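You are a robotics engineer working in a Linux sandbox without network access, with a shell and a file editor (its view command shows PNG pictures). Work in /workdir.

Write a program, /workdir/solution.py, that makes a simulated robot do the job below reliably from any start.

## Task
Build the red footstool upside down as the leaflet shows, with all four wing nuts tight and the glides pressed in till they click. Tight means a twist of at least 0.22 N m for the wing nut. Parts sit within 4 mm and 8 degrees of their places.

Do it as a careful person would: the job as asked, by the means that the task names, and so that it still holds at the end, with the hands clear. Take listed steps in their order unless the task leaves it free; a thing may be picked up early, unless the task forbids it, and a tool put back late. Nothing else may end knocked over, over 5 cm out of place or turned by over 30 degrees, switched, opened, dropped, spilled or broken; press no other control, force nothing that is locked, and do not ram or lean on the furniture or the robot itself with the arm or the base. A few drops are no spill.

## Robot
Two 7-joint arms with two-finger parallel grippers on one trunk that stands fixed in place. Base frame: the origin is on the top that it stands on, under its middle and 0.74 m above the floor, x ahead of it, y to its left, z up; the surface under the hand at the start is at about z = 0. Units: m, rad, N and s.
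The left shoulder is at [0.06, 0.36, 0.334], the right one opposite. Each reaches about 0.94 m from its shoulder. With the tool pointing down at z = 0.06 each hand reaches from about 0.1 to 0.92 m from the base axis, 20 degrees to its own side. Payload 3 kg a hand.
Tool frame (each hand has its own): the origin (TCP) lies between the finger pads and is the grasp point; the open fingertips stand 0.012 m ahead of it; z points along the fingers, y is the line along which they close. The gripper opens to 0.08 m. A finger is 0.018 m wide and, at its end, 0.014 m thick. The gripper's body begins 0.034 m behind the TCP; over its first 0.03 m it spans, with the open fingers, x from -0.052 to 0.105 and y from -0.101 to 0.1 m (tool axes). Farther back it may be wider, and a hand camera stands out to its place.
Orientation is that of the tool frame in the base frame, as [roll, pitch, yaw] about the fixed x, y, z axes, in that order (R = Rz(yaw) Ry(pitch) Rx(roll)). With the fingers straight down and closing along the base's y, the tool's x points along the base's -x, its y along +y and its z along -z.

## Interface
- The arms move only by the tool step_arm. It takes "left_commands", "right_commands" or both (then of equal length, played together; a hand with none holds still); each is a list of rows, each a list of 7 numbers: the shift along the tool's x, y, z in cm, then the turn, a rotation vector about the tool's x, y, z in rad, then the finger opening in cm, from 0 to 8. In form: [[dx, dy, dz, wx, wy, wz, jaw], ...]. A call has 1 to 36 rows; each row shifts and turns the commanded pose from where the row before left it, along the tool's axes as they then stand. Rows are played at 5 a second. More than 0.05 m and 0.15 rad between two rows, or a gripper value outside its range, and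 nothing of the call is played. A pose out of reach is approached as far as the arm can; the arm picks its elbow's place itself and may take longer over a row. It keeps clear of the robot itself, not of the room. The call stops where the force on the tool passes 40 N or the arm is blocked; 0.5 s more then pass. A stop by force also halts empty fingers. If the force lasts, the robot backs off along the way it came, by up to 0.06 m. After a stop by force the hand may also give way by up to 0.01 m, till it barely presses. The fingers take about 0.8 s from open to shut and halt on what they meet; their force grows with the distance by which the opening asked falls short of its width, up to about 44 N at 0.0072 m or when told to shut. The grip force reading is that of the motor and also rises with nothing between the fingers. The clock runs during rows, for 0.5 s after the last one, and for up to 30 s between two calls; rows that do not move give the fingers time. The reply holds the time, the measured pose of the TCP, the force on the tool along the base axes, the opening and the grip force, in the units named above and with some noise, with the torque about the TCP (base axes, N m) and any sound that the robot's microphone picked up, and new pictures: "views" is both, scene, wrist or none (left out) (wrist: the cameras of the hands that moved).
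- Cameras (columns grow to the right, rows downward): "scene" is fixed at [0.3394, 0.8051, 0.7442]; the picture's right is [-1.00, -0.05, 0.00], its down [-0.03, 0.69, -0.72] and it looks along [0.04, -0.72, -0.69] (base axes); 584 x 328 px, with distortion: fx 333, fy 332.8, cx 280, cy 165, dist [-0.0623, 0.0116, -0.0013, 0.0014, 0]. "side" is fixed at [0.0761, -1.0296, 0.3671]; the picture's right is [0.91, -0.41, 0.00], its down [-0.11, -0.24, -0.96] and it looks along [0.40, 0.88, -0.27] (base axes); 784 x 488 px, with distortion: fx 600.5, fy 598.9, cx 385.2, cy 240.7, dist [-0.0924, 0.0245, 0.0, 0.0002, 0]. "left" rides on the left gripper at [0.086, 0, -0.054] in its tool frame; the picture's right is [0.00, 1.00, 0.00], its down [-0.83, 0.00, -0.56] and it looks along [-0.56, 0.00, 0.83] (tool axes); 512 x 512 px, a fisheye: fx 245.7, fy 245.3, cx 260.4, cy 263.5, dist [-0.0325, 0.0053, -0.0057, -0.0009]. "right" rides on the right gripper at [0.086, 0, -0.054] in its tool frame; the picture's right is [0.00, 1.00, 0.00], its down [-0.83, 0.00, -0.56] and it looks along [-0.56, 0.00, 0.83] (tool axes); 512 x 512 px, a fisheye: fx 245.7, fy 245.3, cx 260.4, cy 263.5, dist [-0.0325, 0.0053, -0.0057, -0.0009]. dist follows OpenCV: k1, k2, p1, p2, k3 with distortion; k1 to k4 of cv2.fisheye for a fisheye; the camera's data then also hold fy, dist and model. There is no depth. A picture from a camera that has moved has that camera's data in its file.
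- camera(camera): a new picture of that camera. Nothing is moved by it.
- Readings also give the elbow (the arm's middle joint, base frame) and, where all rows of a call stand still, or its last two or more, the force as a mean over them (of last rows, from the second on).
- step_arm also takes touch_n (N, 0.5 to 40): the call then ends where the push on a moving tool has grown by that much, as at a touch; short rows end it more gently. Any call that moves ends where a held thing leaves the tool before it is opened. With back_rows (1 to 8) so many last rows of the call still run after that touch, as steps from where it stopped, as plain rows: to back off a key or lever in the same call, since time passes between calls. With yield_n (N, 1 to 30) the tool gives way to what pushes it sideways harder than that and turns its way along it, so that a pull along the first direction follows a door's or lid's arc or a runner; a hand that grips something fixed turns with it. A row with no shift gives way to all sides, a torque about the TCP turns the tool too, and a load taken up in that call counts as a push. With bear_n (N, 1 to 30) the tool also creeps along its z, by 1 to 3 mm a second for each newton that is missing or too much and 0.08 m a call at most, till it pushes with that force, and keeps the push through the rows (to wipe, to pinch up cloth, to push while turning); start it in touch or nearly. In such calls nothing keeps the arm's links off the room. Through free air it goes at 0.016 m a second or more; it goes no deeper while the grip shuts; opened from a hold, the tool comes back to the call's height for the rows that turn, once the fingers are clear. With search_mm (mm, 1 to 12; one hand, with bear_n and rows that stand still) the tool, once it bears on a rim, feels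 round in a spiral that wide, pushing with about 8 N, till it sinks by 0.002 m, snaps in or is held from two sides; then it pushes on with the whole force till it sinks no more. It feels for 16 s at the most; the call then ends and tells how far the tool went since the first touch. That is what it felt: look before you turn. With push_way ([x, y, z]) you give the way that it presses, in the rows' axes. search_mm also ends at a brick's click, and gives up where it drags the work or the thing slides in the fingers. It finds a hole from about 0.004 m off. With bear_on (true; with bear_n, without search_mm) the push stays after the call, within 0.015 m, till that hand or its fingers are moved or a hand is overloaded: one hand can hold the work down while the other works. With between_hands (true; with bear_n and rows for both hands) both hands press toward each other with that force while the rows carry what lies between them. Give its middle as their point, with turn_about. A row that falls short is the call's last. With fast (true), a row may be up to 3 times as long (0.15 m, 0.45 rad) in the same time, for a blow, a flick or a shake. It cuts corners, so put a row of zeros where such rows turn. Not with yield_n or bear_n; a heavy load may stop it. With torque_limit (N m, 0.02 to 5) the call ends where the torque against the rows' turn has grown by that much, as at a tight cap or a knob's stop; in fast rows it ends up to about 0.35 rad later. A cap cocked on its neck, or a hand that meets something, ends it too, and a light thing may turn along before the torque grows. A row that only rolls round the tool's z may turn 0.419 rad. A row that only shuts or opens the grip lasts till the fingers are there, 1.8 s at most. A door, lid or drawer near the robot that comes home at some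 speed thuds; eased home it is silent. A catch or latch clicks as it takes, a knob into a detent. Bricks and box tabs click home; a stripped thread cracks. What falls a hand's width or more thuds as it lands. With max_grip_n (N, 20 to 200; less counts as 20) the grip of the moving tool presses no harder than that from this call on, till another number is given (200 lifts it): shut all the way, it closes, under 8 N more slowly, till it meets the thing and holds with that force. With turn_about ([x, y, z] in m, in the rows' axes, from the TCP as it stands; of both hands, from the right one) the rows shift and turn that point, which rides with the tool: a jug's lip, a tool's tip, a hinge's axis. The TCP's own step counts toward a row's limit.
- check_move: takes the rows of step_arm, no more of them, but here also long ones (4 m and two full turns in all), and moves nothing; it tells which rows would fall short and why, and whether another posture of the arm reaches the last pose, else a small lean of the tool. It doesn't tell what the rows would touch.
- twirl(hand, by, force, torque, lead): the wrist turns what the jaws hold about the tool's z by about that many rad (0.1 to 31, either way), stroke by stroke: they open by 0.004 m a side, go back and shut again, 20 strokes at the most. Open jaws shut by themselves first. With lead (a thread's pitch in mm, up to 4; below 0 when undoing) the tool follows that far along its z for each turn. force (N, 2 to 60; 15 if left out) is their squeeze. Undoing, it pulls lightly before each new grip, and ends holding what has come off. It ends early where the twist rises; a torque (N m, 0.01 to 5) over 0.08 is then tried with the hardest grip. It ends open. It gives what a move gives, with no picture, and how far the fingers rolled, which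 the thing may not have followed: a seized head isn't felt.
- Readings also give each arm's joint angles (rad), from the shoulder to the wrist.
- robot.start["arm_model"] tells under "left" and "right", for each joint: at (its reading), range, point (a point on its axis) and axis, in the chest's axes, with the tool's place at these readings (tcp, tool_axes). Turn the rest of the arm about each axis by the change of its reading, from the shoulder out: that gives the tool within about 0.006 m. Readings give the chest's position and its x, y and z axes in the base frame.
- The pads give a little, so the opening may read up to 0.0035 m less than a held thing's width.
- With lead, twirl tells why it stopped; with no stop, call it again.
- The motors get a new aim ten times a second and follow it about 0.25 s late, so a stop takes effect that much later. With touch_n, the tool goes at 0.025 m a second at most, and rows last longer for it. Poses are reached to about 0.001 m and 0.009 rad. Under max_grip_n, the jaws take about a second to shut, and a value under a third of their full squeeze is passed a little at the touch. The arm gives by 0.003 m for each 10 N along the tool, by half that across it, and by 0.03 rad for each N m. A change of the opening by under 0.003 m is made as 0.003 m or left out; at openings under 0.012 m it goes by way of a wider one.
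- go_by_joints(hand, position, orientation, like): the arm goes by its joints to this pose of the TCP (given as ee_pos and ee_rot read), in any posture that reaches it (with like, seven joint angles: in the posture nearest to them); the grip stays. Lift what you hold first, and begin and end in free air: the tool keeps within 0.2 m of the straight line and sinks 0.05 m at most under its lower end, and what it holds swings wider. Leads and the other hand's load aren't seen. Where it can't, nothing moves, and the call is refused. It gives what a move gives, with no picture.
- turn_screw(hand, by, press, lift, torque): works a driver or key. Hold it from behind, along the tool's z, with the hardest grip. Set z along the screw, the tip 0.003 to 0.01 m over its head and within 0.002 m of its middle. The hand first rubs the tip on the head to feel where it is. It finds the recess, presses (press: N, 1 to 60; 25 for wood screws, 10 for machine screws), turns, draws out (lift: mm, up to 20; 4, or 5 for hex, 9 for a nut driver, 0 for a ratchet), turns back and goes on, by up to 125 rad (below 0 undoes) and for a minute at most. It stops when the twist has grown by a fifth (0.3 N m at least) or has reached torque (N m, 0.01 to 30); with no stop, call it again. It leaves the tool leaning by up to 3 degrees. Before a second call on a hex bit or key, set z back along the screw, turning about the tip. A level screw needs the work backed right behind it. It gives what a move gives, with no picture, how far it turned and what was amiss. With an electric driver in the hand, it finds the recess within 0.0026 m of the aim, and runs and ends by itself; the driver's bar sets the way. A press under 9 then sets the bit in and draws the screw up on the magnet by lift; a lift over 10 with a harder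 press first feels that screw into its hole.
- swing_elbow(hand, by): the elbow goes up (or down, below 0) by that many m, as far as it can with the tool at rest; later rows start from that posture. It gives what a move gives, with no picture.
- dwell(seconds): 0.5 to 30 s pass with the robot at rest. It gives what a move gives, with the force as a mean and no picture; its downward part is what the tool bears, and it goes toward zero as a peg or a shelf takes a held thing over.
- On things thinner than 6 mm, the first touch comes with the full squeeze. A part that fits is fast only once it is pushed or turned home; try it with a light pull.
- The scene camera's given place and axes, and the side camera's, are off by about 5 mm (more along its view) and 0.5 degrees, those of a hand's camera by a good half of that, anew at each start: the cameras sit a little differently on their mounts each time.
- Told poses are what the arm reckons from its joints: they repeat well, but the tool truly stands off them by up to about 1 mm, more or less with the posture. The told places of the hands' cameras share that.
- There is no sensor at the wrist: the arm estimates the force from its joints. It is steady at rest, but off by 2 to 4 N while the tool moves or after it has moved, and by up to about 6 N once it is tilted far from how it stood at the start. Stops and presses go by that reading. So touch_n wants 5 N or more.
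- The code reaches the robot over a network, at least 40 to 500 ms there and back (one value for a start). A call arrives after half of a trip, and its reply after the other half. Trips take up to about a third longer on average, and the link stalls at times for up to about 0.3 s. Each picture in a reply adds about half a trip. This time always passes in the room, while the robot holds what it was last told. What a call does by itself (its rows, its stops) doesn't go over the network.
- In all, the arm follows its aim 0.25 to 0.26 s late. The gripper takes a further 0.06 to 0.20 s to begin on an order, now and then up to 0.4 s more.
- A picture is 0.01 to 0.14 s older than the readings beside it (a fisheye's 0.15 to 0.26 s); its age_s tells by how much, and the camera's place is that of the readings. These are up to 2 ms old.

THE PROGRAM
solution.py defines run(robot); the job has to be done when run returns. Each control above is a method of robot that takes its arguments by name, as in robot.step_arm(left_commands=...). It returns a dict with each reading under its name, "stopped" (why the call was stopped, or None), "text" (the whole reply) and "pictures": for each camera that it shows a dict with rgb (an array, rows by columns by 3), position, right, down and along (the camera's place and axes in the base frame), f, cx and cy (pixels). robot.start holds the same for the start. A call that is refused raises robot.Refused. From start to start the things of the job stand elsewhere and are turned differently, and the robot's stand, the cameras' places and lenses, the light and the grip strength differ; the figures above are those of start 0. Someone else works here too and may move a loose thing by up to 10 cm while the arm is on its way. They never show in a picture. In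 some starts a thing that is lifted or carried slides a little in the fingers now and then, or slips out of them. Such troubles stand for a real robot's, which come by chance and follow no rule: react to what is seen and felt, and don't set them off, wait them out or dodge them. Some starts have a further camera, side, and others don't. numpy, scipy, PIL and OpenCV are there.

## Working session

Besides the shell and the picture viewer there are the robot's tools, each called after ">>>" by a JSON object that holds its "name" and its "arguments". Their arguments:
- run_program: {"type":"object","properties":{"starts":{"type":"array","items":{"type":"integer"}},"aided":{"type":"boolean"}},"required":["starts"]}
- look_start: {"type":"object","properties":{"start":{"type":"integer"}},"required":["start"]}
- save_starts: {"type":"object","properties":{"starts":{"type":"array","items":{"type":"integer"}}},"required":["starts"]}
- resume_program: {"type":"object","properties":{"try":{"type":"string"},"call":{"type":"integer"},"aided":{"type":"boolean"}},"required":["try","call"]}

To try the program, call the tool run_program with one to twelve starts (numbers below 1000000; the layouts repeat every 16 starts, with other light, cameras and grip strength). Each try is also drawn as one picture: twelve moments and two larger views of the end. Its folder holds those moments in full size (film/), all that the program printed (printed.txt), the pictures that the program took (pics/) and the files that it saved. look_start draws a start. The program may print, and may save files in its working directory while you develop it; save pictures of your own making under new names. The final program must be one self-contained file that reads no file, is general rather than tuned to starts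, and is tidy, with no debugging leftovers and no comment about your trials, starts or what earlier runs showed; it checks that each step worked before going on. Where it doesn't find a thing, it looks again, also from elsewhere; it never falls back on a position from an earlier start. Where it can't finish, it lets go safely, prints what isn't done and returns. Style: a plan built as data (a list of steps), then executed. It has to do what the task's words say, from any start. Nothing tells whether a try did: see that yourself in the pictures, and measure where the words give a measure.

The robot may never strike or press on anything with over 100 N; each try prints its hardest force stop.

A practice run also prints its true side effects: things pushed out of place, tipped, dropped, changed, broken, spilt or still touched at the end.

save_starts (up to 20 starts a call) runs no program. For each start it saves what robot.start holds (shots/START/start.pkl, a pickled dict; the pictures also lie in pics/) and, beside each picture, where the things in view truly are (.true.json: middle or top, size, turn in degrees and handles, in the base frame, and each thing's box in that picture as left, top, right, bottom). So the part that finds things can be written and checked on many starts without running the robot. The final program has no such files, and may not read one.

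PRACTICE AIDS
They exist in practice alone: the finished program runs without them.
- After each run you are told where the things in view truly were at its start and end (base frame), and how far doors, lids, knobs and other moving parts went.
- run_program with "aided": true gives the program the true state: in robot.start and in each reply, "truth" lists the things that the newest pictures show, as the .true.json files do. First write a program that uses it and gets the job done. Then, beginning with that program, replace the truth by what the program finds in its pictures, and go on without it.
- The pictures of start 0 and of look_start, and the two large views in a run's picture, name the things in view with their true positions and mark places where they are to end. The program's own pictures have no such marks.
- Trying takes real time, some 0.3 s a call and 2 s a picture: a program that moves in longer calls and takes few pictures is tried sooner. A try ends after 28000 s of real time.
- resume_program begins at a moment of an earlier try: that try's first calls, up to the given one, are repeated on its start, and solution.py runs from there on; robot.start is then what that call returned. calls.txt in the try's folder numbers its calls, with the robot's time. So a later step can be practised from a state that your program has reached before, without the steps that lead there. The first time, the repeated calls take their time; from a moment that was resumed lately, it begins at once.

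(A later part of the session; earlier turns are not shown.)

```bash
cd /workdir; cat src/40_view.py src/45_find.py
```

```text
# ---------------------------------------------------------------- pictures

TONES = np.array([(1 / 3, 1 / 3, 1 / 3), (1, 0, -1), (1, -1, 0)], np.float32)  # brightness, warmth, redness
RIM = 250  # px; the fisheye's picture ends here


def ramp(value, low, high):
    return ((value - low) / (high - low)).clip(0, 1)


def likeness(colour, tones):
    """How far tones, with the table's brightness as 1, look like a colour."""
    light, warm, red = np.moveaxis(tones, -1, 0)
    warm, red = warm / (light + 0.1), red / (light + 0.1)
    if colour == 'wood':
        return ramp(warm, 0.12, 0.26) * ramp(red - 0.7 * warm, 0.04, -0.02)
    if colour == 'brass':
        return ramp(warm, 0.15, 0.35) * ramp(red - 0.41 * warm, 0.04, 0.0)
    if colour == 'red':
        return ramp(red, 0.15, 0.35) * ramp(red - 0.7 * warm, -0.02, 0.03)
    if colour == 'white':
        return ramp(light, 1.0, 1.3) * ramp(np.abs(warm), 0.3, 0.18)
    if colour == 'pale':
        return ramp(np.abs(warm), 0.4, 0.25)
    return ramp(np.abs(warm) + np.abs(red), 0.16, 0.08) * ramp(light, 0.3, 0.5)  # grey


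@dataclass
class Lens:
    """How a hand's camera truly sits, against where it is told to be, and its colour cast."""
    shift: np.ndarray = field(default_factory=lambda: np.zeros(6))
    gains: np.ndarray = field(default_factory=lambda: np.ones(3, np.float32))


class View:
    """One picture of a hand's camera, with what of the robot stands in the way."""

    def __init__(self, picture, lens, tool, opening, balls):
        self.rgb, self.lens, self.tool, self.balls = picture['rgb'], lens, tool, balls
        self.told = pose(picture['position'])
        left, _, right = np.linalg.svd(np.array([picture['right'], picture['down'], picture['along']]).T)
        self.told[:3, :3] = left @ right
        self.focus, self.centre = np.array([picture['f'], picture['fy']]), np.array([picture['cx'], picture['cy']])
        self.bend = np.append(picture['dist'][::-1], 1)
        self.hand = Solids(p for p in hand_solids(opening).pieces if p[0][0, 3] < 0.03).moved(tool)
        self.shift = np.zeros(6)
        self.develop()

    def develop(self):
        tones = (self.rgb * self.lens.gains) @ TONES.T
        light, warm, _ = tones[40:330:4, 60:450:4].reshape(-1, 3).T
        grey = np.abs(warm) < 0.12 * light
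        self.tones = tones / max(60, np.percentile(light[grey], 70) if grey.any() else 0)

    @property
    def T(self):
        shift = self.lens.shift + self.shift
        return self.told @ pose(shift[:3], shift[3:])

    def project(self, points):
        c = apply(inv(self.T), points)
        off = np.maximum(norm(c[..., :2]), 1e-9)
        angle = np.arctan2(off, c[..., 2]).clip(max=1.3)
        return self.centre + self.focus * c[..., :2] * (angle * np.polyval(self.bend, angle ** 2) / off)[..., None]

    def rays(self, pixels):
        flat = (pixels - self.centre) / self.focus
        angle = off = np.maximum(norm(flat), 1e-9)
        for _ in range(6):
            angle = (off / np.polyval(self.bend, angle ** 2)).clip(max=1.3)
        return np.concatenate([flat * (np.sin(angle) / off)[..., None], np.cos(angle)[..., None]], -1) @ self.T[:3, :3].T

    def read(self, pixels, image=None):
        image, flat = self.tones if image is None else image, np.float32(pixels).reshape(-1, 2)
        rows = np.resize(flat, (len(flat) // 1024 + 1, 1024, 2))
        values = cv2.remap(image, rows, None, cv2.INTER_LINEAR, borderMode=cv2.BORDER_REPLICATE)
        return values.reshape(-1, *image.shape[2:])[:len(flat)].reshape(pixels.shape[:-1] + image.shape[2:])

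    def depths(self, bodies):
        """How far the view reaches before it meets the robot or these bodies, for each square of 4 pixels."""
        eye, size = self.T[:3, 3], self.rgb.shape[0] // 4
        way = self.rays(np.mgrid[:size, :size][::-1].reshape(2, -1).T * 4 + 1.5)
        to = self.balls[:, :3] - eye
        along = way @ to.T
        hit = (norm(to) ** 2 - along ** 2 < self.balls[:, 3] ** 2) & (along > -self.balls[:, 3])
        depth = np.where(hit, along - self.balls[:, 3], 9).min(1)
        depth[self.hand.hides(eye + 0.25 * way, eye, 0.001)] = 0
        for body in bodies:
            cloud = apply(body.T, body.shape.cloud)
            column, row = (self.project(cloud) // 4).astype(int).clip(0, size - 1).T
            np.minimum.at(depth, row * size + column, norm(cloud - eye))
        depth[norm(np.mgrid[:size, :size].reshape(2, -1).T * 4 + 2 - 2.0 * size) > RIM] = 0
        return cv2.erode(np.float32(depth).reshape(size, size), np.ones((3, 3), np.uint8))

    def shows(self, points, bodies=(), grow=0.0):
        """Which points are in the picture, and hidden neither by the robot nor by these bodies."""
        seen, eye = norm(self.project(points) - np.array(self.rgb.shape[1::-1]) / 2) < RIM, self.T[:3, 3]
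        if not seen.any():
            return seen
        way, depth = unit(points - eye), norm(points - eye)

        def meet(spheres):
            to = spheres[:, :3] - eye
            along = way @ to.T
            return (norm(to) ** 2 - along ** 2 < spheres[:, 3] ** 2) & (along > -spheres[:, 3]), along - depth[:, None]

        hit, beyond = meet(self.balls)
        seen &= ~(hit & (beyond < 0)).any(1)
        seen[seen] = ~self.hand.hides(points[seen], eye, 0.001)
        spheres = np.array([(*b.middle, b.shape.radius + grow) for b in bodies]).reshape(-1, 4)
        hit, beyond = meet(spheres)
        hit &= beyond < spheres[:, 3]
        for k in np.flatnonzero(hit[seen].any(0)):
            test, into = seen & hit[:, k], inv(bodies[k].T)
            seen[test] = ~bodies[k].shape.solids.hides(apply(into, points[test]), apply(into, eye), grow)
        return seen


# ---------------------------------------------------------------- fitting models to the edges in pictures

class Trace:
    """The edges that a body should show in a view, and how strong the picture's edges are across each."""
    STEP = 0.5

    def __init__(self, body, view, others, reach):
        self.body, self.view, shape, eye = body, view, body.shape, apply(inv(body.T), view.T[:3, 3])
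        point, way, out, rim, colour = shape.lines(eye)
        across = unit(np.cross(way, eye - point))
        across *= np.where((across * out).sum(1) < 0, -1, 1)[:, None]
        keep = (norm(np.cross(way, unit(eye - point))) > 0.3) & ~shape.solids.hides(point + across * 3e-4 * rim[:, None], eye, -4e-4)
        keep[keep] = view.shows(apply(body.T, point[keep]), [b for b in others if b is not body], 5e-4)
        self.local, self.rim, colour = point[keep], rim[keep], colour[keep]
        self.points, way, across = apply(body.T, self.local), way[keep] @ body.T[:3, :3].T, across[keep] @ body.T[:3, :3].T
        self.pixels, ahead, aside = view.project(self.points + np.stack([0 * way, way, across]) * 1e-4)
        along = unit(ahead - self.pixels)
        self.normals = along[:, ::-1] * (1, -1)
        scale = ((aside - self.pixels) * self.normals).sum(1) / 1e-4
        self.normals *= np.sign(scale)[:, None]
        self.pull = across * np.abs(scale)[:, None]  # px across the edge for each metre that the point moves
        self.offsets = np.arange(-reach, reach + 0.1, self.STEP)
        wide = np.arange(-reach - 2, reach + 2.1, self.STEP)
        tones = view.read(self.pixels[:, None, None] + wide[:, None, None] * self.normals[:, None, None]
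                          + np.array([-1, 0, 1])[:, None] * along[:, None, None]).mean(2)
        self.inside, self.outside = tones[:, :-8], tones[:, 8:]
        level = tones[:, :, 0].mean(1, keepdims=True) + 0.25
        self.strength = norm(tones[:, 5:-3] - tones[:, 3:-5]) / level
        for name in set(colour) - {'any'}:
            inside, outside = self.inside[colour == name], self.outside[colour == name]
            if name == 'dark':
                proper = ramp((outside[..., 0] + 0.05) / (inside[..., 0] + 0.05), 1.0, 1.15)
            else:
                inside, outside = (likeness(shape.colour if name == 'own' else name, t) for t in (inside, outside))
                proper = inside * (1 - 0.6 * outside * (name != 'pale'))
            self.strength[colour == name] *= 0.15 + 0.85 * proper
        self.firm = np.where(colour == 'any', 0.5, 1.0)

    def __len__(self):
        return len(self.points)

    def by_body(self):
        """How the edges move across themselves as the body shifts and turns about its middle, in base axes."""
        return np.hstack([self.pull, np.cross(self.points - self.body.middle, self.pull)])

    def by_camera(self):
        T = self.view.T
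        return -np.hstack([self.pull @ T[:3, :3], np.cross(self.points - T[:3, 3], self.pull) @ T[:3, :3]])

    def peaks(self, width):
        """The likeliest edge near each sample: how far off it is, and how clear from 0 to 1."""
        s, rows = self.strength, np.arange(len(self))
        crest = (s[:, 1:-1] >= s[:, :-2]) & (s[:, 1:-1] > s[:, 2:])
        k = (crest * s[:, 1:-1] * np.exp(-0.5 * (self.offsets[1:-1] / width) ** 2)).argmax(1)
        a, b, c = (s[rows, k + i] for i in range(3))
        found = self.offsets[k + 1] + self.STEP * (0.5 * (a - c) / np.minimum(a - 2 * b + c, -1e-6)).clip(-1, 1)
        return found, crest[rows, k] * ramp(b, 0.03, 0.2)


def nudge(body, step):
    middle = body.middle
    body.T = pose(middle + step[:3], step[3:]) @ pose(-middle) @ body.T


def strayed(body, home):
    """The step that has led from the pose home to the body's."""
    return np.concatenate([body.middle - apply(home, body.shape.middle), rotvec(body.T @ inv(home))])


def leeway(shift, turn, axes=np.eye(3)):
    """Six steps (columns) by which a pose may be off: mm and degrees, along and about these axes."""
    return np.kron(np.eye(2), axes[:3, :3]) * np.concatenate([np.ones(3) * shift * MM, np.ones(3) * turn * DEG])


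def seek(body, views, others, free):
    """Moves the body to where its edges match best within about twice its leeway."""
    traces = [t for t in (Trace(body, v, others, 0) for v in views) if len(t)]
    if not traces:
        return
    reach = int(np.clip(2.2 * np.percentile(np.concatenate([norm(t.by_body() @ free) for t in traces]), 90), 3, 40))
    traces = [Trace(body, t.view, others, reach) for t in traces]
    moves = np.concatenate([t.by_body() @ free for t in traces]) / Trace.STEP
    strength = np.tanh(np.concatenate([t.strength for t in traces]) / 0.25)
    pick = np.random.default_rng(0).permutation(len(moves))[:300]
    moves, strength, rng = np.float32(moves[pick]), strength[pick], np.random.default_rng(1)
    trials, starts = np.vstack([np.zeros(6), rng.normal(size=(1500, 6))]), np.arange(len(pick)) * strength.shape[1]
    for spread in (0.4, 0.2, 0.1, 0.05, 0):
        blurred = ndimage.gaussian_filter1d(strength, max(1.0, spread * reach * 0.6), axis=1)
        blurred[:, [0, -1]] = blurred.mean()
        index = (np.float32(trials) @ moves.T + reach / Trace.STEP + 0.5).clip(0, strength.shape[1] - 1).astype(np.int32)
        worth = blurred.ravel()[index + starts].mean(1) * (1 - 0.006 * (trials ** 2).sum(1))
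        best = trials[np.argsort(-worth)[:25]]
        trials = np.vstack([best, np.repeat(best, 24, 0) + rng.normal(size=(600, 6)) * spread])
    nudge(body, free @ best[0])


def equations(trace, width):
    """Offsets of the picture's edges from the model's, and the weights that they deserve."""
    found, clear = trace.peaks(width)
    return found, clear * trace.firm / (1 + (found / (0.4 * width)) ** 2) ** 2


def fit(body, views, others, free, coarse=True):
    """Fits the body's pose to the views within its leeway; its score becomes the share of its outline that is seen."""
    home = body.T
    if coarse:
        seek(body, views, others, free)
    for width in (2.5, 1.8, 1.3, 1.3):
        traces = [t for t in (Trace(body, v, others, 4) for v in views) if len(t)]
        if not traces:
            body.score = 0.0
            return body
        views, J = [t.view for t in traces], np.concatenate([t.by_body() for t in traces]) @ free
        found, weight = np.hstack([equations(t, width) for t in traces])
        nudge(body, free @ np.linalg.solve(J.T * weight @ J + np.eye(6), J.T * weight @ found
                                           - np.linalg.solve(free, strayed(body, home))))
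    found, clear = np.hstack([t.peaks(1.3) for t in traces])
    worth = np.concatenate([t.firm ** 2 for t in traces])[:, None] \
        * (unit(np.concatenate([t.pull for t in traces])) @ body.T[:3, :3]) ** 2
    met, due = np.sqrt(clear) * ramp(np.abs(found), 1.5, 0.7) @ worth, worth.sum(0)
    overall = met.sum() / (due.sum() + 3)
    body.score = float(overall + ((met + 2 * overall) / (due + 2)).min()) / 2
    return body


def calibrate(bodies, views, others, widths=(4, 3, 2.5, 2, 1.5, 1.3, 1.3)):
    """Fits bodies that rest on the table and the places of the cameras together."""
    lenses, homes = list({id(v.lens): v.lens for v in views}.values()), [b.T for b in bodies]
    owners = bodies + lenses + views
    column = {id(owner): 6 * k + np.arange(6) for k, owner in enumerate(owners)}
    spread = np.concatenate([np.diag(leeway((5, 5, 0.1), (0.05, 0.05, 5)))] * len(bodies)
                            + [np.diag(leeway(4, 0.3))] * len(lenses) + [np.diag(leeway(0.1, 0.02))] * len(views))
    for width in widths:
        state = np.concatenate([strayed(b, home) for b, home in zip(bodies, homes)] + [o.shift for o in lenses + views])
        H, g = np.diag(spread ** -2), -state / spread ** 2
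        for body, view in itertools.product(bodies, views):
            trace = Trace(body, view, others, int(2 * width) + 1)
            if len(trace):
                found, weight = equations(trace, width)
                J = np.hstack([trace.by_body(), trace.by_camera(), trace.by_camera()])
                k = np.concatenate([column[id(owner)] for owner in (body, view.lens, view)])
                H[np.ix_(k, k)] += J.T * weight @ J
                g[k] += J.T * weight @ found
        steps = np.linalg.solve(H, g).reshape(-1, 6)
        for body, step in zip(bodies, steps):
            nudge(body, step)
        for owner, step in zip(lenses + views, steps[len(bodies):]):
            owner.shift = owner.shift + step


def balance(views):
    """Takes the colour cast out of one camera's views: the table is grey."""
    table = np.stack(np.meshgrid(np.arange(0.08, 0.56, 0.02), np.arange(-0.44, 0.45, 0.02), [0]), -1).reshape(-1, 3)
    colours = np.concatenate([v.read(v.project(table[v.shows(table)]), v.rgb) for v in views]) + 1.0
    casts = np.log(colours / colours.mean(1, keepdims=True))
    usual = norm(casts - np.median(casts, 0)) < 0.08
    views[0].lens.gains = np.float32(np.exp(-np.median(casts[usual], 0)))
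    for view in views:
        view.develop()


# ---------------------------------------------------------------- finding things

class Hull:
    """For each cell of a region, how well it has a colour in all the views that show it."""

    def __init__(self, views, colour, known, region, pitch=0.003, strict=1.2):
        self.low, self.pitch = np.array(region[0]), pitch
        blocks = np.ceil((np.array(region[1]) - self.low) / pitch / 4).astype(int)
        masks, depths = [self.verdicts(v, colour, pitch) for v in views], [v.depths(known) for v in views]

        def poll(cells, judge, leave):
            votes = np.zeros((len(cells), 2))
            for view, mask, depth in zip(views, masks, depths):
                alive = np.flatnonzero(votes[:, 1] < leave)
                points = self.low + cells[alive] * pitch
                pixels, far = view.project(points), norm(points - view.T[:3, 3])
                column, row = (pixels // 4).astype(int).clip(0, len(depth) - 1).T
                votes[alive] += (far < depth[row, column] + 0.008)[:, None] * judge(view, mask, pixels, far)
            return votes[:, 0] * (votes[:, 1] < leave), votes[:, 1]

        def nearby(view, mask, pixels, far):
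            away = cv2.distanceTransform(np.uint8(mask[..., 1] > 0.5), cv2.DIST_L2, 3)
            near = view.read(pixels, away) * far < 3.2 * pitch * view.focus[0]
            return np.stack([near, ~near], 1)

        cells = np.indices(blocks).reshape(3, -1).T * 4
        cells = cells[poll(cells + 1.5, nearby, 1.5)[0] >= min(2, len(views))]
        cells = (cells[:, None] + np.indices((4, 4, 4)).reshape(3, -1).T).reshape(-1, 3)
        hits, misses = poll(cells, lambda view, mask, pixels, far: view.read(pixels, mask), 2.5 / strict)
        value = np.exp(-strict * misses) * ramp(hits, 0.6 if len(views) > 1 else 0, min(1.8, len(views)))
        self.grid = np.zeros(blocks * 4 + 2, np.uint8)
        self.grid[tuple(cells.T + 1)] = value * 255
        self.points = self.low + cells[value > 0.3] * pitch
        for body in known:
            self.clear(body)

    @staticmethod
    def verdicts(view, colour, pitch):
        """How far each pixel speaks for the colour and how far against it; glare speaks for nothing."""
        like, light = likeness(colour, view.tones), view.tones[..., 0]
        if colour == 'white' and pitch < 0.005:
            like *= ramp(light * 100 / cv2.medianBlur(np.uint8((light * 100).clip(1, 255)), 61), 1.08, 1.2)
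        glare = ramp(light, 1.25, 1.4) * (colour in ('wood', 'brass'))
        return np.float32(np.stack([like, (1 - like) * (1 - glare)], -1))

    def cells(self, points):
        cells = ((points - self.low) / self.pitch + 1.5).astype(np.int32)
        return tuple(cells[..., k].clip(0, self.grid.shape[k] - 1) for k in range(3))

    def clear(self, body, margin=0.003):
        near = np.flatnonzero(norm(self.points - body.middle) < body.shape.radius + margin)
        near = near[body.shape.solids.distance(apply(inv(body.T), self.points[near])) < margin]
        self.grid[self.cells(self.points[near])] = 0
        self.points = np.delete(self.points, near, 0)

    def match(self, turns, places, points):
        return self.grid[self.cells(np.einsum('nij,mj->nmi', turns, points, optimize=True) + places[:, None])].mean(1) / 255

    def propose(self, shape, probes, rests, rng, count=40000):
        """Poses at which the shape fills the hull best, one for each place; rests None allows any turn and height."""
        inside, outside = (p - shape.middle for p in probes)
        if rests is None:
            points, turns = self.points, Rotation.random(count, rng).as_matrix()
        else:
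            points, rest = self.points, np.array(rests)[rng.integers(len(rests), size=count)]
            turns = (spin(rng.uniform(0, 2 * np.pi, count)) @ rest)[:, :3, :3]
            heights = rest[:, 2, :3] @ shape.middle + rest[:, 2, 3]
            levels = np.unique((heights + turns[:, 2] @ inside[0]).round(3))
            points = points[np.abs(points[:, 2:] - levels).min(1) < 1.5 * self.pitch]
        if not len(points):
            return []
        places = points[rng.integers(len(points), size=count)] - turns @ inside[0]
        loose = np.ones(6) if rests is None else np.array([1, 1, 0, 0, 0, 1])
        if rests is not None:
            places[:, 2] = heights
        keep = np.argsort(0.5 * self.match(turns, places, outside[:8]) - self.match(turns, places, inside[:12]))[:2500]
        turns, places = turns[keep], places[keep]
        for spread in (0.006, 0.004, 0.003, 0.002, 0.001, 0):
            worth = self.match(turns, places, inside) - 0.7 * self.match(turns, places, outside)
            order, best = np.argsort(-worth), []
            while len(order) and len(best) < 10:
                near = norm(places[order] - places[order[0]]) < 0.02
                best.append(order[near][:4 if spread else 1])
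                order = order[~near]
            best = np.concatenate(best)
            steps = rng.normal(size=(len(best), 30, 6)) * loose * spread * (np.arange(30) > 0)[:, None]
            turns, places, worth = turns[best], places[best], worth[best]
            if spread:
                turns = Rotation.from_rotvec(steps[..., 3:].reshape(-1, 3) / shape.radius).as_matrix() @ np.repeat(turns, 30, 0)
                places = (places[:, None] + steps[..., :3]).reshape(-1, 3)
        return [pose(place, rotvec(turn)) @ pose(-shape.middle) for turn, place in zip(turns[worth > 0.25], places[worth > 0.25])]


def spread_out(points, count):
    """So many of the points, the first near their middle and each next as far from the others as can be."""
    chosen, far = [], -norm(points - points.mean(0))
    for k in range(count):
        chosen.append(points[far.argmax()])
        far = np.minimum(far if k else np.inf, norm(points - chosen[-1]))
    return np.array(chosen)


def probes_of(shape):
    """Points that have the shape's colour, and points next to them that have not."""
    if shape is TOP:
        return [spread_out(np.array([e.point for e in outline(rectangle(x, y), FELT)]), 50) for x, y in ((283, 213), (255, 184))]
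    if shape is LEAFLET:
        rims = [np.array([e.point for e in outline(rectangle(240 + d, 420 + d, 120), 0) if e.point[0] < 0.2]) for d in (-16, 30)]
        return [spread_out(apply(turned(Y, -60 * DEG), rim), 50) for rim in rims]
    if shape is GLIDE:
        return [np.concatenate([ring(count) * r + Z * z for count, r, z in rings]) * MM
                for rings in (((1, 0, 16), (6, 9, 19), (6, 9, 12), (5, 5, 20), (5, 6, 12)), ((12, 17, 16), (6, 9, 30), (6, 9, 2)))]
    inside, outside = shape.cloud - shape.normals * 0.0017, shape.cloud + shape.normals * 0.006
    return spread_out(inside[shape.solids.distance(inside) < -0.001], 50), spread_out(outside[shape.solids.distance(outside) > 0.005], 80)


def resting(shape, axis, angle):
    T = turned(axis, angle * DEG)
    return raised(T, -apply(T, shape.cloud)[:, 2].min())


UPRIGHT, ROUND = np.eye(4), range(0, 360, 30)
RESTS = {shape: [UPRIGHT] + [resting(shape, X, angle) for angle in angles] for shape, angles in (
    (LONG_RAIL, (90, -90, 180)), (NOTCHED_RAIL, (90, -90, 180)), (LONG_CLEAT, (90, -90)), (SHORT_CLEAT, (90, -90)), (NUT, (85, -85)))}
RESTS[GLIDE] = [UPRIGHT] + [resting(GLIDE, Y, angle) for angle in (50, 90, 180)]
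STOCK = {TOP: 1, LEAFLET: 1, PLATE: 1, LEG: 4, LONG_RAIL: 2, BAR: 1, LONG_CLEAT: 1, SHORT_CLEAT: 1, NOTCHED_RAIL: 2, NUT: 4, GLIDE: 4}
PROBES = {shape: probes_of(shape) for shape in STOCK}
ON_TABLE, ANYHOW = leeway((3, 3, 0.1), (0.05, 0.05, 3)), leeway(3, 4)


def on_table(body):
    """Whether the body lies on the table in one of its usual resting poses."""
    level = twins(body)[0][2]
    return any(np.abs((level - rest[2]) * (1, 1, 1, 10)).max() < 0.012 for rest in RESTS.get(body.shape, [UPRIGHT]))


def twins(body):
    """The poses that show the body just as it is."""
    if body.shape is GLIDE:
        level = body.T @ turned(Z, np.arctan2(-body.T[2, 1], -body.T[2, 0]))
        return [level @ turned(Z, a * DEG) for a in ROUND]
    if body.shape in (LONG_CLEAT, SHORT_CLEAT):
        return sorted([body.T, body.T @ at(z=CLEAT_TOP) @ turned(X, np.pi)], key=lambda T: -T[2, 2])
    return [body.T]


def overlap(a, b):
    """The share of one body's surface that lies well inside the other."""
    if norm(a.middle - b.middle) > a.shape.radius + b.shape.radius:
        return 0.0
    return max((q.shape.solids.distance(apply(inv(q.T) @ p.T, (p.shape.cloud - 0.002 * p.shape.normals)[::5])) < 0).mean()
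               for p, q in ((a, b), (b, a)))


def slot_shades(leg, views, others):
    """For each side of a leg's block, how much darker its middle is than its flanks, and how well that is seen."""
    shades, weights = np.zeros((2, 4))
    points = np.array([(BLOCK / 2 + 0.7, y, z) for y in (0, -12, 12) for z in np.linspace(SLOT_FOOT + 8, BLOCK_TOP - 5, 8)]) * MM
    for k, view in itertools.product(range(4), views):
        T = leg.T @ turned(Z, k * np.pi / 2)
        spots = apply(T, points)
        facing = unit(view.T[:3, 3] - spots[4]) @ T[:3, 0]
        if facing > 0.15:
            seen = view.shows(spots, [b for b in others if b is not leg] + [leg], -3e-4).reshape(3, -1).all(0)
            light = np.log(view.read(view.project(spots))[:, 0] + 0.05).reshape(3, -1)[:, seen]
            weight = facing * 0.3 / norm(view.T[:3, 3] - spots[4]) / 8
            shades[k] += weight * (light[1:].min(0) - light[0]).clip(-0.2, 0.5).sum()
            weights[k] += weight * seen.sum()
    return shades / np.maximum(weights, 1e-6), weights


def turn_to_slots(leg, views, others, bias=0.0):
    """Turns a leg's model so that its slots lie where the dark stripes are, with a bias to stay; tells how sure that is."""
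    shades, weights = slot_shades(leg, views, others)
    evidence = (shades - 0.1).clip(-0.1, 0.1) / 0.1 * weights
    pairs = evidence + np.roll(evidence, -1) + (bias, 0, 0, 0)
    leg.T = leg.T @ turned(Z, pairs.argmax() * np.pi / 2)
    return np.diff(np.sort(pairs))[-1]


def settle(body, views, others, free):
    """Fits a newly found body, also turned over in the ways that leave its bulk the same."""
    fit(body, views, others, free)
    if body.shape is LEG:
        turn_to_slots(body, views, others)
        return fit(body, views, others, free, coarse=False)
    if body.shape in (LONG_RAIL, NOTCHED_RAIL) and free is ANYHOW:
        twin = Body(body.shape, body.T @ at(z=RAIL_TOP) @ turned(X, np.pi))
        return max(body, fit(twin, views, others, free, coarse=False), key=lambda b: b.score)
    return body


def table_ends(views):
    """The y at which the grey table ends on the right and on the left."""
    ys = np.arange(-0.9, 0.9, 0.01)
    spots = np.stack(np.meshgrid(np.arange(0.05, 0.6, 0.02), ys, [0]), -1).reshape(-1, 3)
    grey, shown = np.zeros((2, len(ys)))
    for view in views:
        seen = view.shows(spots)
        grey += (seen * likeness('grey', view.read(view.project(spots)))).reshape(len(ys), -1).sum(1)
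        shown += seen.reshape(len(ys), -1).sum(1)
    beyond = ndimage.median_filter(grey / (shown + 1), 5) < 0.25
    return max(ys[beyond & (ys < -0.4)], default=-0.9), min(ys[beyond & (ys > 0.4)], default=0.9)


def discover(shapes, views, bodies, fixed, region, rng, least):
    """Looks in the views for those things of these shapes that the bodies lack and adds them; gives the doubtful rest."""
    def lacking(shape):
        return STOCK[shape] - sum(b.shape is shape for b in bodies)

    def candidates(shape, rests):
        poses = hull.propose(shape, PROBES[shape], rests, rng)
        poses = [T for T in poses if all(np.greater(gap(T, R), (0.005, 0.15)).any() for R in tried)][:lacking(shape) + 1]
        tried.extend(poses)
        return [settle(Body(shape, T), views, bodies + fixed, ANYHOW if rests is None else ON_TABLE) for T in poses]

    doubtful = []
    for colour in dict.fromkeys(shape.colour for shape in shapes):
        kinds = [shape for shape in shapes if shape.colour == colour and lacking(shape)]
        large = TOP in kinds or LEAFLET in kinds
        hull = kinds and Hull(views, colour, bodies + fixed, region, *((0.005, 0.4) if large else ()))
        for upright, shape in itertools.product((True,) if large else (True, False), kinds):
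            tried = []
            for _ in range(STOCK[shape] + 1):
                modes = [[UPRIGHT]] if upright else [[rest] for rest in RESTS.get(shape, [UPRIGHT])] + [None]
                found = [body for rests in modes * (lacking(shape) > 0) for body in candidates(shape, rests)]
                for body in sorted(found, key=lambda b: -b.score - 0.06 * on_table(b)):
                    if lacking(shape) and all(overlap(body, b) < 0.15 for b in bodies):
                        if body.score > least + 0.15 * (upright and not large):
                            bodies.append(body)
                            hull.clear(body)
                        else:
                            doubtful.append(body)
    return [b for b in doubtful if lacking(b.shape) and all(overlap(b, other) < 0.15 for other in bodies)]
```

```bash
cd /workdir; cat src/50_arm.py src/60_plan.py
```

```text
# ---------------------------------------------------------------- moving an arm

SPARE, LET_GO = 0.016, 0.008  # how much wider than a part the fingers are when they take it and when they leave it


class Trouble(Exception):
    """Something did not go as planned; the message tells what."""


class Arm:
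    """One arm: its readings, what it holds, and its basic moves."""

    def __init__(self, robot, hand):
        self.robot, self.hand, self.chain, self.lens = robot, hand, Chain(robot.start, hand), Lens()
        self.opening, self.held, self.in_hand = 0.08, None, np.eye(4)
        self.barred = []     # postures that it could not get to
        self.clicks = 0      # how many it has heard
        self.note(robot.start)
        self.aim = self.T    # the commanded pose
        self.ceiling = 0.0   # the height from which the tool last came straight down

    def note(self, reply):
        self.q, self.T = np.array(reply[self.hand + '_joint angles']), pose(reply[self.hand + '_ee_pos'])
        self.T[:3, :3] = Rotation.from_euler('xyz', reply[self.hand + '_ee_rot']).as_matrix()
        self.width, self.torque = reply[self.hand + '_gripper_width'], np.array(reply[self.hand + '_ft_torque'])
        self.clicks += bool(re.search('heard.*(snap|click)', reply.get('text', '')))
        if self.held:
            self.held.T = self.T @ self.in_hand
        return reply

    @property
    def gripper(self):
        return hand_solids(max(self.width, self.opening))

    @property
    def load(self):
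        return self.held and self.held.shape.solids.moved(self.in_hand)

    @property
    def solids(self):
        return self.gripper + self.load if self.held else self.gripper

    @property
    def empty(self):
        return self.width < 0.0015

    def check_hold(self):
        if self.held and self.empty:
            raise Trouble(f'the {self.held.shape.name} slipped out of the fingers')

    def play(self, poses, **options):
        """Takes the tool through these poses, a row or more for each; the last reply tells what stopped it."""
        poses = [between(A, B, share) for A, B in zip([self.aim] + poses, poses)
                 for share in np.linspace(0, 1, int(max(np.divide(gap(A, B), (0.045, 0.14)))) + 2)[1:]]
        for k in range(0, len(poses), 36):
            line = [self.aim] + poses[k:k + 36]
            rows = [[*(step[:3, 3] * 100).tolist(), *rotvec(step).tolist(), self.opening * 100]
                    for step in inv(np.array(line[:-1])) @ line[1:]]
            wanted = {'views': options.get('views', 'none') if k + 36 >= len(poses) else 'none'}
            reply = self.note(self.robot.step_arm(**{self.hand + '_commands': rows, **options, **wanted}))
            self.aim = line[-1]
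            if reply['stopped']:
                self.aim = min((between(A, B, s) for A, B in zip(line, line[1:]) for s in np.linspace(0, 1, 11)),
                               key=lambda T: np.dot(gap(T, self.T), (1, 0.05)))
                break
        if np.greater(gap(self.aim, self.T), (0.003, 0.03)).any():
            self.aim = self.T
        self.check_hold()
        return reply

    def move(self, goal, speed=0.1, **options):
        """Takes the tool straight to the goal, easing in and out unless it feels its way."""
        far, angle = gap(self.aim, goal)
        count = int(np.ceil(max(far / speed * 5, angle / 0.085, 1)))
        shares = np.arange(1, count + 1) / count
        shares = shares if 'touch_n' in options else (shares + shares ** 2 * (3 - 2 * shares)) / 2
        return self.play([between(self.aim, goal, s) for s in shares], **options)

    def reach(self, goal, speed=0.1, **options):
        """A move through free air, which has to arrive."""
        reply = self.move(goal, speed, **options)
        if not reply['stopped'] and np.greater(gap(self.T, goal), (0.0012, 0.01)).any():
            self.aim = self.T
            reply = self.move(goal, speed, **options)
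        if reply['stopped'] or np.greater(gap(self.T, goal), (0.004, 0.03)).any():
            raise Trouble(f"the {self.hand} hand {'met something' if reply['stopped'] else 'fell short'}")

    def feel(self, goal):
        """A move close to things, which has to arrive without a touch."""
        self.reach(goal, 0.025, touch_n=10)

    def rise(self):
        if self.ceiling > self.aim[2, 3] + 0.002:
            self.reach(raised(self.aim, self.ceiling - self.aim[2, 3]), 0.08)

    def fingers(self, opening):
        if opening != self.opening:
            self.opening = min(float(opening), 0.08)
            self.play([self.aim])

    def let_go(self):
        self.held = None
        self.fingers(self.width + LET_GO + 0.001)

    def swing(self, q):
        """Goes by the joints to a posture; tells whether the arm is there."""
        T = self.chain.frames(q)[7]
        try:
            reply = self.note(self.robot.go_by_joints(hand=self.hand, position=T[:3, 3].tolist(), like=q.tolist(),
                                                      orientation=Rotation.from_matrix(T[:3, :3]).as_euler('xyz').tolist()))
        except self.robot.Refused:
            self.barred.append(q)
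            return False
        arrived = not reply['stopped'] and gap(self.T, T)[0] < 0.01
        self.aim, self.ceiling = T if arrived else self.T, self.T[2, 3]
        self.check_hold()
        if not arrived:
            raise Trouble(f'the {self.hand} arm was stopped on its way')
        return norm(np.subtract(*self.chain.balls(self.chain.frames(np.array([self.q, q])))))[BALL_LINK > 1].max() < 0.03


# ---------------------------------------------------------------- grasps, and the choice of a way to move a part

class Grasp(NamedTuple):
    T: np.ndarray   # the tool's pose in the part's frame
    width: float
    cost: float = 0.0


TIPS = np.array([(-9, 0, 12), (9, 0, 12), (-9, 0, -8), (9, 0, -8)]) * MM


def grasps(rest, width, points, depths=(0,), yaws=(0, 180), steepest=70, floors=(1, 3), cost=0.0):
    """Grasps at points (x, z in mm) of a part that rests in this pose, raised to keep the fingertips over a floor."""
    out = []
    for (x, z), depth, yaw, pitch in itertools.product(points, depths, yaws, range(-steepest, steepest + 1, 10)):
        T = hand_down(apply(rest, (x * MM, 0, z * MM)), yaw * DEG, pitch * DEG) @ at(z=-depth)
        lifts = list(dict.fromkeys(max(0, floor - apply(T, TIPS)[:, 2].min() / MM) for floor in floors))
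        out += [Grasp(inv(rest) @ raised(T, lift * MM), width * MM, cost + depth / 30 + abs(lift - lifts[0]) / 10) for lift in lifts]
    return out


def along(z, *xs):
    return [(x, z) for x in sorted({s * x for x in xs for s in (-1, 1)})]


def rail_grasps(rail, xs, end):
    upright, *flat, inverted = RESTS[rail]
    return grasps(upright, RAIL, along(41, *xs), (0, 5, 10)) + grasps(inverted, RAIL, along(8, 0, 35)) \
        + [g for rest in flat for g in grasps(rest, RAIL_TOP, along(RAIL_TOP / 2, xs[0], end))]


def cleat_grasps(cleat, end):
    upright, *on_edge = RESTS[cleat]
    return grasps(upright, CLEAT, along(6, 0, 12, 20, 26, 32, end)) \
        + [g for rest in on_edge for g in grasps(rest, CLEAT_TOP, along(6, 0, end), (6,))]


GRASPS = {
    LEG: grasps(UPRIGHT, BEAD, [(0, 169)], (0, 5), ROUND, 90) + grasps(UPRIGHT, 27, [(0, 100)], (0, 4), ROUND, 90, cost=0.2),
    LONG_RAIL: rail_grasps(LONG_RAIL, (0, 15, 22, 28, 35), 70),
    NOTCHED_RAIL: rail_grasps(NOTCHED_RAIL, (30, 34, 38, 42), 40),
    LONG_CLEAT: cleat_grasps(LONG_CLEAT, 95),
    SHORT_CLEAT: cleat_grasps(SHORT_CLEAT, 65),
    NUT: grasps(UPRIGHT, 13.5, [(0, 7)]) + grasps(UPRIGHT, 13.5, [(0, 7)], yaws=(-20, 20, 160, 200), cost=0.4)
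    + [g for rest in RESTS[NUT] for g in grasps(rest, WINGS, [(0, 15)], yaws=(90, 270), cost=0.8)],
    GLIDE: grasps(UPRIGHT, CAP, [(0, 16)], (0, 4), steepest=90, floors=(12, 9))
    + grasps(RESTS[GLIDE][-1], CAP, [(0, 16)]) + grasps(RESTS[GLIDE][-1], STEM, [(0, 5)], floors=(11,), cost=0.3),
}
HOVER = 0.065  # a part is looked at from this far above its grasp
REGRASP = 2.5  # what it costs to set a part down on the way


@dataclass(eq=False)
class Site:
    """A pose where a part is taken or left, the height from which the hand comes, and how far the part falls by itself."""
    T: np.ndarray
    high: float = HOVER
    drop: float = 0.0
    cost: float = 0.0
    body: Body = None
    seat: object = None


class Stop(NamedTuple):
    """A site, and the posture above it from which a hand with a certain grasp comes down by high."""
    site: Site
    posture: np.ndarray
    high: float


class Move(NamedTuple):
    cost: float
    arm: Arm
    grasp: Grasp
    start: Stop
    goal: Stop


class Access:
    """What it costs each hand to come to each of some sites with each grasp: guessed at first, worked out on demand."""

    def __init__(self, planner, sites, spare):
        self.planner, self.sites, self.spare, self.stops = planner, sites, spare, {}
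        self.cost = np.stack([planner.guess(raised(site.T, site.drop)) + site.cost for site in sites], -1)
        self.open = np.ones(self.cost.shape, np.float32)

    def work_out(self, a, g, s):
        planner, site, grasp = self.planner, self.sites[s], self.planner.grasps[g]
        arm, part = planner.arms[a], apply(raised(site.T, site.drop), planner.shape.cloud)
        T, opening = raised(site.T, site.drop) @ grasp.T, grasp.width + self.spare
        high = site.high - site.drop + max(0, part[:, 2].max() - T[2, 3] - 0.01)
        hand, but = hand_solids(opening), [site.body] if site.body else planner.bodies
        key = T[:3].round(4).tobytes(), round(high, 3), opening, site.body
        if key not in planner.shafts:
            clear = all(hand.nearest(apply(inv(raised(T, h)), part)) > 0.001 for h in np.arange(0, high, 0.017))
            planner.shafts[key] = planner.rooms[arm].shaft(T, high, hand_solids(opening, grasp.width), but) if clear else np.inf
        if planner.shafts[key] == np.inf:
            self.cost[:, g, s] = np.inf
            return 1
        if (arm, key) not in planner.postures:
            planner.postures[arm, key] = planner.rooms[arm].posture(T, high, hand, arm.q)
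        cost, posture = planner.postures[arm, key]
        self.cost[a, g, s] += cost + planner.shafts[key]
        self.open[a, g, s], self.stops[a, g, s] = 0, Stop(site, posture, high)
        return 5


class Planner:
    """Finds the hands and grasps that bring one of some like parts to a goal, if need be by setting it down in between."""

    def __init__(self, rooms, active, bodies, mishaps):
        self.rooms, self.arms, self.active, self.bodies, self.mishaps = rooms, list(rooms), active, bodies, mishaps
        self.shape, self.shafts, self.postures = bodies[0].shape, {}, {}
        self.grasps = GRASPS[self.shape] + [Grasp(inv(active.in_hand), active.width + 0.001)] * bool(active.held)
        self.tools, widths, self.costs = map(np.array, zip(*self.grasps))
        corners = {width: hand_solids(width + SPARE).corners for width in set(widths)}
        self.corners = np.float32(apply(self.tools, np.array([corners[width] for width in widths])))
        self.levers = self.shape.cloud.mean(0) - self.tools[:, :3, 3]
        self.first = Access(self, [Site(T, cost=0.3 * (1 - b.score), body=b) for b in bodies for T in twins(b)], SPARE)
        self.first.cost += [[[0.3 * (arm is not active)]] for arm in self.arms]
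        if active.held:
            held = self.arms.index(active), len(self.grasps) - 1, 0
            self.first.cost[:] = np.inf
            self.first.cost[held], self.first.open[held], self.first.stops[held] = 0, 0, None

    def guess(self, T):
        """What each grasp of a part in this pose is likely to cost each hand."""
        tools = T @ self.tools
        tilt = np.arccos(-tools[:, 2, 2].clip(-1, 1))
        cost = 0.6 * tilt + 0.4 * tilt ** 2 + 0.15 * (tools[:, 2, 0] < -0.4) + 3 * np.abs(tools[:, 2, 1]) + 8 * norm(self.levers @ T[:2, :3].T)
        for mishap in self.mishaps:
            cost += np.exp(-(norm(tools[:, :3, 3] - mishap[:3, 3]) / 0.015) ** 2 - ((tools - mishap)[:, :3, :3] ** 2).sum((1, 2)) / 0.3)
        fine = (tilt < 1.7) & (np.abs(tools[:, 2, 1]) < 0.6)
        fine[fine] = (self.corners[fine] @ np.float32(T[2, :3])).min(1) + T[2, 3] > 0.0003
        spans = np.array([norm(tools[:, :2, 3] - 0.2 * tools[:, :2, 2] - arm.chain.shoulder[:2]) for arm in self.arms])
        return np.float32(np.where(fine & (spans < 0.84), cost + np.abs(spans - 0.5) + 12 * (0.34 - spans).clip(0), np.inf))

    def cheapest(self, moves, doubt):
        """The cheapest chain of moves as far as is known, with doubt added for each end that is only guessed."""
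        reach, trail = 0.0, []
        for take, leave in moves:
            taken = take.cost + doubt * take.open + reach
            left = ((taken.min(2) + np.float32(self.costs))[..., None] + leave.cost + doubt * leave.open).reshape(-1, len(leave.sites))
            reach = left.min(0)
            trail.append((take, leave, taken, left))
        s, ends = reach.argmin(), []
        for take, leave, taken, left in trail[::-1]:
            a, g = np.unravel_index(left[:, s].argmin(), taken.shape[:2])
            ends = [(take, (a, g, taken[a, g].argmin())), (leave, (a, g, s))] + ends
            s = ends[0][1][2]
        return reach.min() + REGRASP * (len(moves) - 1), ends

    def route(self, moves, limit=np.inf):
        """The first move of a good chain, given as pairs of accesses for taking and leaving, or None."""
        effort = 0
        while effort < 4000:
            cost, ends = self.cheapest(moves, 0.35 + effort / 400)
            guessed = [(access, index) for access, index in ends[-1:] + ends[:-1] if access.open[index]]
            if cost - len(guessed) * effort / 400 >= limit:
                return None
            if not guessed:
                (take, start), (leave, goal) = ends[:2]
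                return Move(cost, self.arms[start[0]], self.grasps[start[1]], take.stops[start], leave.stops[goal])
            effort += guessed[0][0].work_out(*guessed[0][1])
        return None

    def best(self, goals, spots):
        """The first move towards one of the goals; spots gives the sites where the part may be set down."""
        last = Access(self, goals, LET_GO)
        move = self.route([(self.first, last)])
        sites = spots() if not move or move.cost > 2 * REGRASP + 1 else []
        if sites:
            down, up = Access(self, sites, LET_GO), Access(self, [Site(site.T) for site in sites], SPARE)
            move = self.route([(self.first, down), (up, last)], move.cost if move else np.inf) or move \
                or self.route([(self.first, down), (up, down), (up, last)])
        return move
```

```bash
cd /workdir; cat src/70_shop.py src/75_seats.py
```

```text
# ---------------------------------------------------------------- the workplace: what is known of it, and looking at it

STAND = Shape('stand', None, [rod(108, (0, 64), at(-3)), rod(80, (64, 90), at(-3)), box((-105, 73), 56, (88, 112)),
                              box(56, 56, (0, 900), at(-3, 0, 105) @ turned(Y, -0.25))], step=0.008)
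UNSEEN = Shape('unseen', None, [box((-100, 860), 1700, (230, 232)), box((600, 860), 1100, (300, 302))], step=0.02)
NEXT_TABLE = Shape('next table', None, [box((-50, 800), 340, (60, 62)), box((540, 800), 270, (0, 280))], step=0.015)
SURVEY = [((0.60, 0.36, 0.36), 30, 25), ((0.45, 0.10, 0.34), -80, 20), ((0.22, 0.05, 0.36), -80, 34),
          ((0.44, 0.12, 0.34), 80, 10), ((0.35, 0.54, 0.34), 80, 30)]  # the left hand's place, yaw and pitch
LOOKOUTS = [np.array([x, y, 0]) for x in (0.14, 0.36, 0.56) for y in (-0.55, -0.28, 0, 0.28, 0.55)]
PARKED = np.array([1.05, -0.8, 0, 0.9, 0, 1.6, -0.5])
PARTS = [LEG, LONG_RAIL, LONG_CLEAT, SHORT_CLEAT, NOTCHED_RAIL, NUT, GLIDE]
SEEN = 0.5  # the score from which a thing counts as found


class Workplace:
    """The two arms and the things on the table."""

    def __init__(self, robot):
        self.arms, self.rng = [Arm(robot, hand) for hand in HANDS], np.random.default_rng(0)
        self.active, self.bodies, self.built = self.arms[0], [], {}
        self.fixed = [Body(STAND, np.eye(4)), Body(UNSEEN, np.eye(4))]
        self.ends, self.hints = (-0.72, 0.72), []

    @property
    def top(self):
        return next(b for b in self.bodies if b.shape is TOP)

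    @property
    def things(self):
        return self.bodies + self.fixed[:1]

    def loose(self, shape):
        return [b for b in self.bodies if b.shape is shape and b not in self.built.values()]

    def lacks(self, shape):
        return sum(b.shape is shape for b in self.bodies) < STOCK[shape]

    def lose(self, body):
        self.bodies.remove(body)
        self.hints.append(Body(body.shape, body.T, 1.0))

    def other(self, arm):
        return self.arms[1 - self.arms.index(arm)]

    def room(self, arm):
        """What the arm has to keep clear of while the other one is parked."""
        other = copy.copy(self.other(arm))
        other.q = PARKED
        return Room(arm, other, [b for b in self.bodies if b is not arm.held] + self.fixed)

    def follow_path(self, arm, q):
        for _ in range(6):
            room = Room(arm, self.other(arm), [b for b in self.bodies if b is not arm.held] + self.fixed)
            path = Passage(room, arm.q, q, arm.gripper, arm.load, self.rng).search() if np.abs(arm.q - q).max() > 0.01 else []
            if path is None:
                break
            if all(arm.swing(station) for station in path):
                return
        arm.barred.append(q)
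        raise Trouble(f'the {arm.hand} arm finds no free path')

    def travel(self, arm, q):
        """Brings the arm to a posture, once the other one is parked."""
        if np.abs(self.other(arm).q - PARKED).max() > 0.3:
            self.follow_path(self.other(arm), PARKED)
        self.active = arm
        self.follow_path(arm, q)

    def look(self, arm):
        reply = arm.play([arm.aim] * 2, views='wrist')
        balls = [np.column_stack([a.chain.balls(a.chain.frames(a.q)), BALL_RADIUS])[:-3 if a is arm else None] for a in self.arms]
        balls += [BASE_BALLS + (*a.chain.shoulder[:2], 0, 0) for a in self.arms]
        balls.append(np.column_stack([apply(self.other(arm).T, HAND_BALLS[:, :3]), HAND_BALLS[:, 3]]))
        if arm.hand not in reply['pictures']:
            raise Trouble(f'the {arm.hand} camera gave no picture')
        return View(reply['pictures'][arm.hand], arm.lens, arm.T, arm.width, np.concatenate(balls))

    def look_from(self, arm, q):
        self.travel(arm, q)
        return self.look(arm)

    def look_around(self, place, high=0.24):
        """Up to three views of a place from different sides, by the hand that suits it best."""
        choices = []
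        for arm in [self.active] if self.active.held else self.arms:
            room, solids, stops = self.room(arm), arm.solids, []
            for yaw, (lean, rise) in itertools.product(ROUND, ((0.4, 0), (0.6, 0.08))):
                T = hand_down((*place[:2], high + rise), yaw * DEG) @ pose((lean * (high + rise + 0.054) - 0.086, 0, 0))
                cost, q = room.posture(T, 0, arm.gripper, arm.q) if room.around_tool(T, solids) > 0.02 else (np.inf, None)
                stops += [(cost + 4 * rise + 0.25 * np.abs(q - arm.q).max(), apply(T, (0.086, 0, 0)), q)] if cost < 3 else []
            chosen = [min(stops, key=lambda stop: stop[0])] if stops else []
            while chosen and len(chosen) < 3:
                chosen.append(min(stops, key=lambda s: s[0] - 20 * min(0.6 * high, *(norm(s[1] - c[1]) for c in chosen))))
            if chosen:
                spread = min(norm(a[1] - b[1]) for a, b in itertools.combinations(chosen, 2))
                choices.append((sum(c[0] for c in chosen) - 30 * min(spread, 0.6 * high) + (arm is not self.active), arm, chosen))
        if not choices:
            raise Trouble('no hand reaches a place to look from')
        _, arm, chosen = min(choices, key=lambda choice: choice[0])
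        order = min(itertools.permutations(q for _, _, q in chosen), key=lambda qs: np.abs(np.diff([arm.q, *qs], axis=0)).max(1).sum())
        return [self.look_from(arm, q) for q in order]

    def search(self, shapes, views, region, least=SEEN):
        self.hints += discover(shapes, views, self.bodies, self.fixed[:1], region, self.rng, least)
        self.hints = [hint for hint in self.hints if self.lacks(hint.shape)]

    def refit(self, body, views, *leeways):
        """Fits a known body anew, with a later leeway only where that matches clearly better; gives the fitted copy."""
        others = [b for b in self.things if b is not body]
        trials = [fit(Body(body.shape, body.T), views, others, free) for free in leeways]
        return max(enumerate(trials), key=lambda trial: trial[1].score - 0.08 * trial[0])[1]

    def shift_top(self, T):
        for body in self.built.values():
            body.T = T @ inv(self.top.T) @ body.T
        self.top.T = T

    def see_top(self, views):
        """Fits the top anew, and moves what is built on it along; tells whether it was seen."""
        self.shift_top(pose((*self.top.T[:2, 3], 0), Z * yaw_of(self.top.T)))
        seen = self.refit(self.top, views, leeway((1.5, 1.5, 0.7), (0.2, 0.2, 0.4)), leeway((6, 6, 0.7), (0.2, 0.2, 2)))
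        if seen.score > 0.4:
            self.shift_top(seen.T)
        return seen.score > 0.4

    def find_top(self, views):
        """Looks for the top anywhere on the table."""
        found = []
        discover([TOP], views, found, self.fixed[:1], ((0, -0.6, 0.05), (0.8, 0.6, 0.085)), self.rng, 0.2)
        if not found:
            raise Trouble('the top is not to be seen')
        return found[0]

    def review(self, place, high=0.24):
        """Looks around a place, checks the things that should be there, and searches it for those that are missing."""
        views = self.look_around(place, high)
        if norm(place[:2] - self.top.T[:2, 3]) < 0.25 and not self.see_top(views):
            T = self.find_top(views).T
            self.shift_top(T @ turned(Z, np.pi * (T[:3, 0] @ self.top.T[:3, 0] < 0)))
            self.see_top(views)
        for body in [b for shape in PARTS + [PLATE, BAR] for b in self.loose(shape) if b is not self.active.held]:
            others = [b for b in self.things if b is not body]
            if norm(body.middle[:2] - place[:2]) < 0.2 and sum(v.shows(body.middle[None], others)[0] for v in views) > 1:
                seen = self.refit(body, views, ON_TABLE if on_table(body) else ANYHOW)
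                body.T = seen.T
                if seen.score < SEEN - 0.1:
                    self.lose(body)
        self.hints = [hint for hint in self.hints if norm(hint.middle[:2] - place[:2]) > 0.06]
        self.search([PLATE, BAR] + PARTS, views, ((*(place[:2] - 0.3), 0), (*(place[:2] + 0.3), 0.26)))
        return views

    def find(self, shape, effort):
        """Looks for what is lacking of a shape at so many places at the most, the likeliest first."""
        last = max((h for h in self.hints if h.shape is shape), key=lambda h: h.score, default=self.top).middle
        places = sorted(LOOKOUTS, key=lambda place: norm(place - last))
        for k in range(effort):
            hint = max((h for h in self.hints if h.shape is shape and h.score > 0.3), key=lambda h: h.score, default=None)
            if not self.lacks(shape):
                return
            if hint and k % 3 < 2:
                self.hints.remove(hint)
                self.review(hint.middle, 0.24 if k == 0 else 0.16)
            else:
                places.append(places.pop(0))
                self.review(places[-1])

    def survey(self):
        """Finds the things on the table, and how the cameras sit on the hands."""
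        views = []
        for arm, side in zip(self.arms, (1, -1)):
            for (x, y, z), yaw, pitch in SURVEY:
                T = hand_down((x, y * side, z), yaw * side * DEG, pitch * DEG)
                views.append(self.look_from(arm, self.room(arm).posture(T, 0, arm.gripper, arm.q)[1]))
            balance(views[-len(SURVEY):])
        self.ends = table_ends(views)
        region = (-0.07, self.ends[0], 0), (0.8, self.ends[1], 0.2)
        self.bodies = [self.find_top(views)]
        calibrate(self.bodies, views, self.things, (6, 5, 4, 3, 2.5, 2, 1.5))
        self.search([LEAFLET], views, ((0.4, self.ends[0], 0), (WALL, self.ends[1], 0.22)), 0.3)
        self.search([PLATE, LEG, LONG_RAIL, BAR, LONG_CLEAT, SHORT_CLEAT, NOTCHED_RAIL], views, region)
        calibrate([b for b in self.bodies if on_table(b) and b.shape is not LEAFLET], views, self.things, (2.5, 2, 1.5, 1.3))
        self.search([NUT, GLIDE], views, region)
        self.fixed[1:] = [Body(NEXT_TABLE, pose((0, y + 0.22 * np.sign(y), 0))) for y in self.ends]
        return views


# ---------------------------------------------------------------- where the parts go

@dataclass(eq=False)
class Seat:
    """A place in the stool: the part that it takes, and its pose on the top or on the part in the base seat."""
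    shape: Shape
    T: np.ndarray
    high: float            # the part is lowered from this far above it,
    entry: float           # meets the stool at this height,
    drops: tuple = (0.0,)  # and is let go at one of these
    turns: tuple = (0, 180)
    base: object = None


def seat_pose(x, y, z, yaw=0):
    return at(x, y, z) @ turned(Z, yaw * DEG)


LEG_FOOT, RAIL_FOOT, CLEAT_FOOT, CLEAT_RISE, CAUGHT = 55.0, 68.0, 104.0, 12.0, 4.0
ANY_TURN = tuple(range(0, 360, 12))
LEG_SEATS = [Seat(LEG, seat_pose(i * SOCKET_X, j * SOCKET_Y, LEG_FOOT, yaw), 0.04, 0.013, turns=(0,))
             for i, j, yaw in ((-1, -1, 0), (1, -1, 90), (1, 1, 180), (-1, 1, 270))]
LONG_RAIL_SEATS = [Seat(LONG_RAIL, seat_pose(0, s * SOCKET_Y, RAIL_FOOT), 0.18, 0.05, (0.0, 0.025)) for s in (-1, 1)]
NOTCHED_RAIL_SEATS = [Seat(NOTCHED_RAIL, seat_pose(s * SOCKET_X, 0, RAIL_FOOT, 90), 0.18, 0.05, (0.025, 0.032)) for s in (-1, 1)]
LONG_CLEAT_SEATS = [Seat(LONG_CLEAT, seat_pose(0, 0, CLEAT_FOOT), 0.14, 0.022)]
SHORT_CLEAT_SEATS = [Seat(SHORT_CLEAT, seat_pose(0, 0, CLEAT_FOOT + CLEAT_RISE, 90), 0.13, 0.022)]
NUT_SEATS = [Seat(NUT, seat_pose(x, y, z - CAUGHT), 0.125, CAUGHT * MM, turns=ANY_TURN) for x, y, z in STUDS]
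GLIDE_SEATS = [Seat(GLIDE, at(z=LEG_TOP - STEM_TOP), 0.035, STEM_TOP * MM, (0.004,), ANY_TURN, leg) for leg in LEG_SEATS]
```

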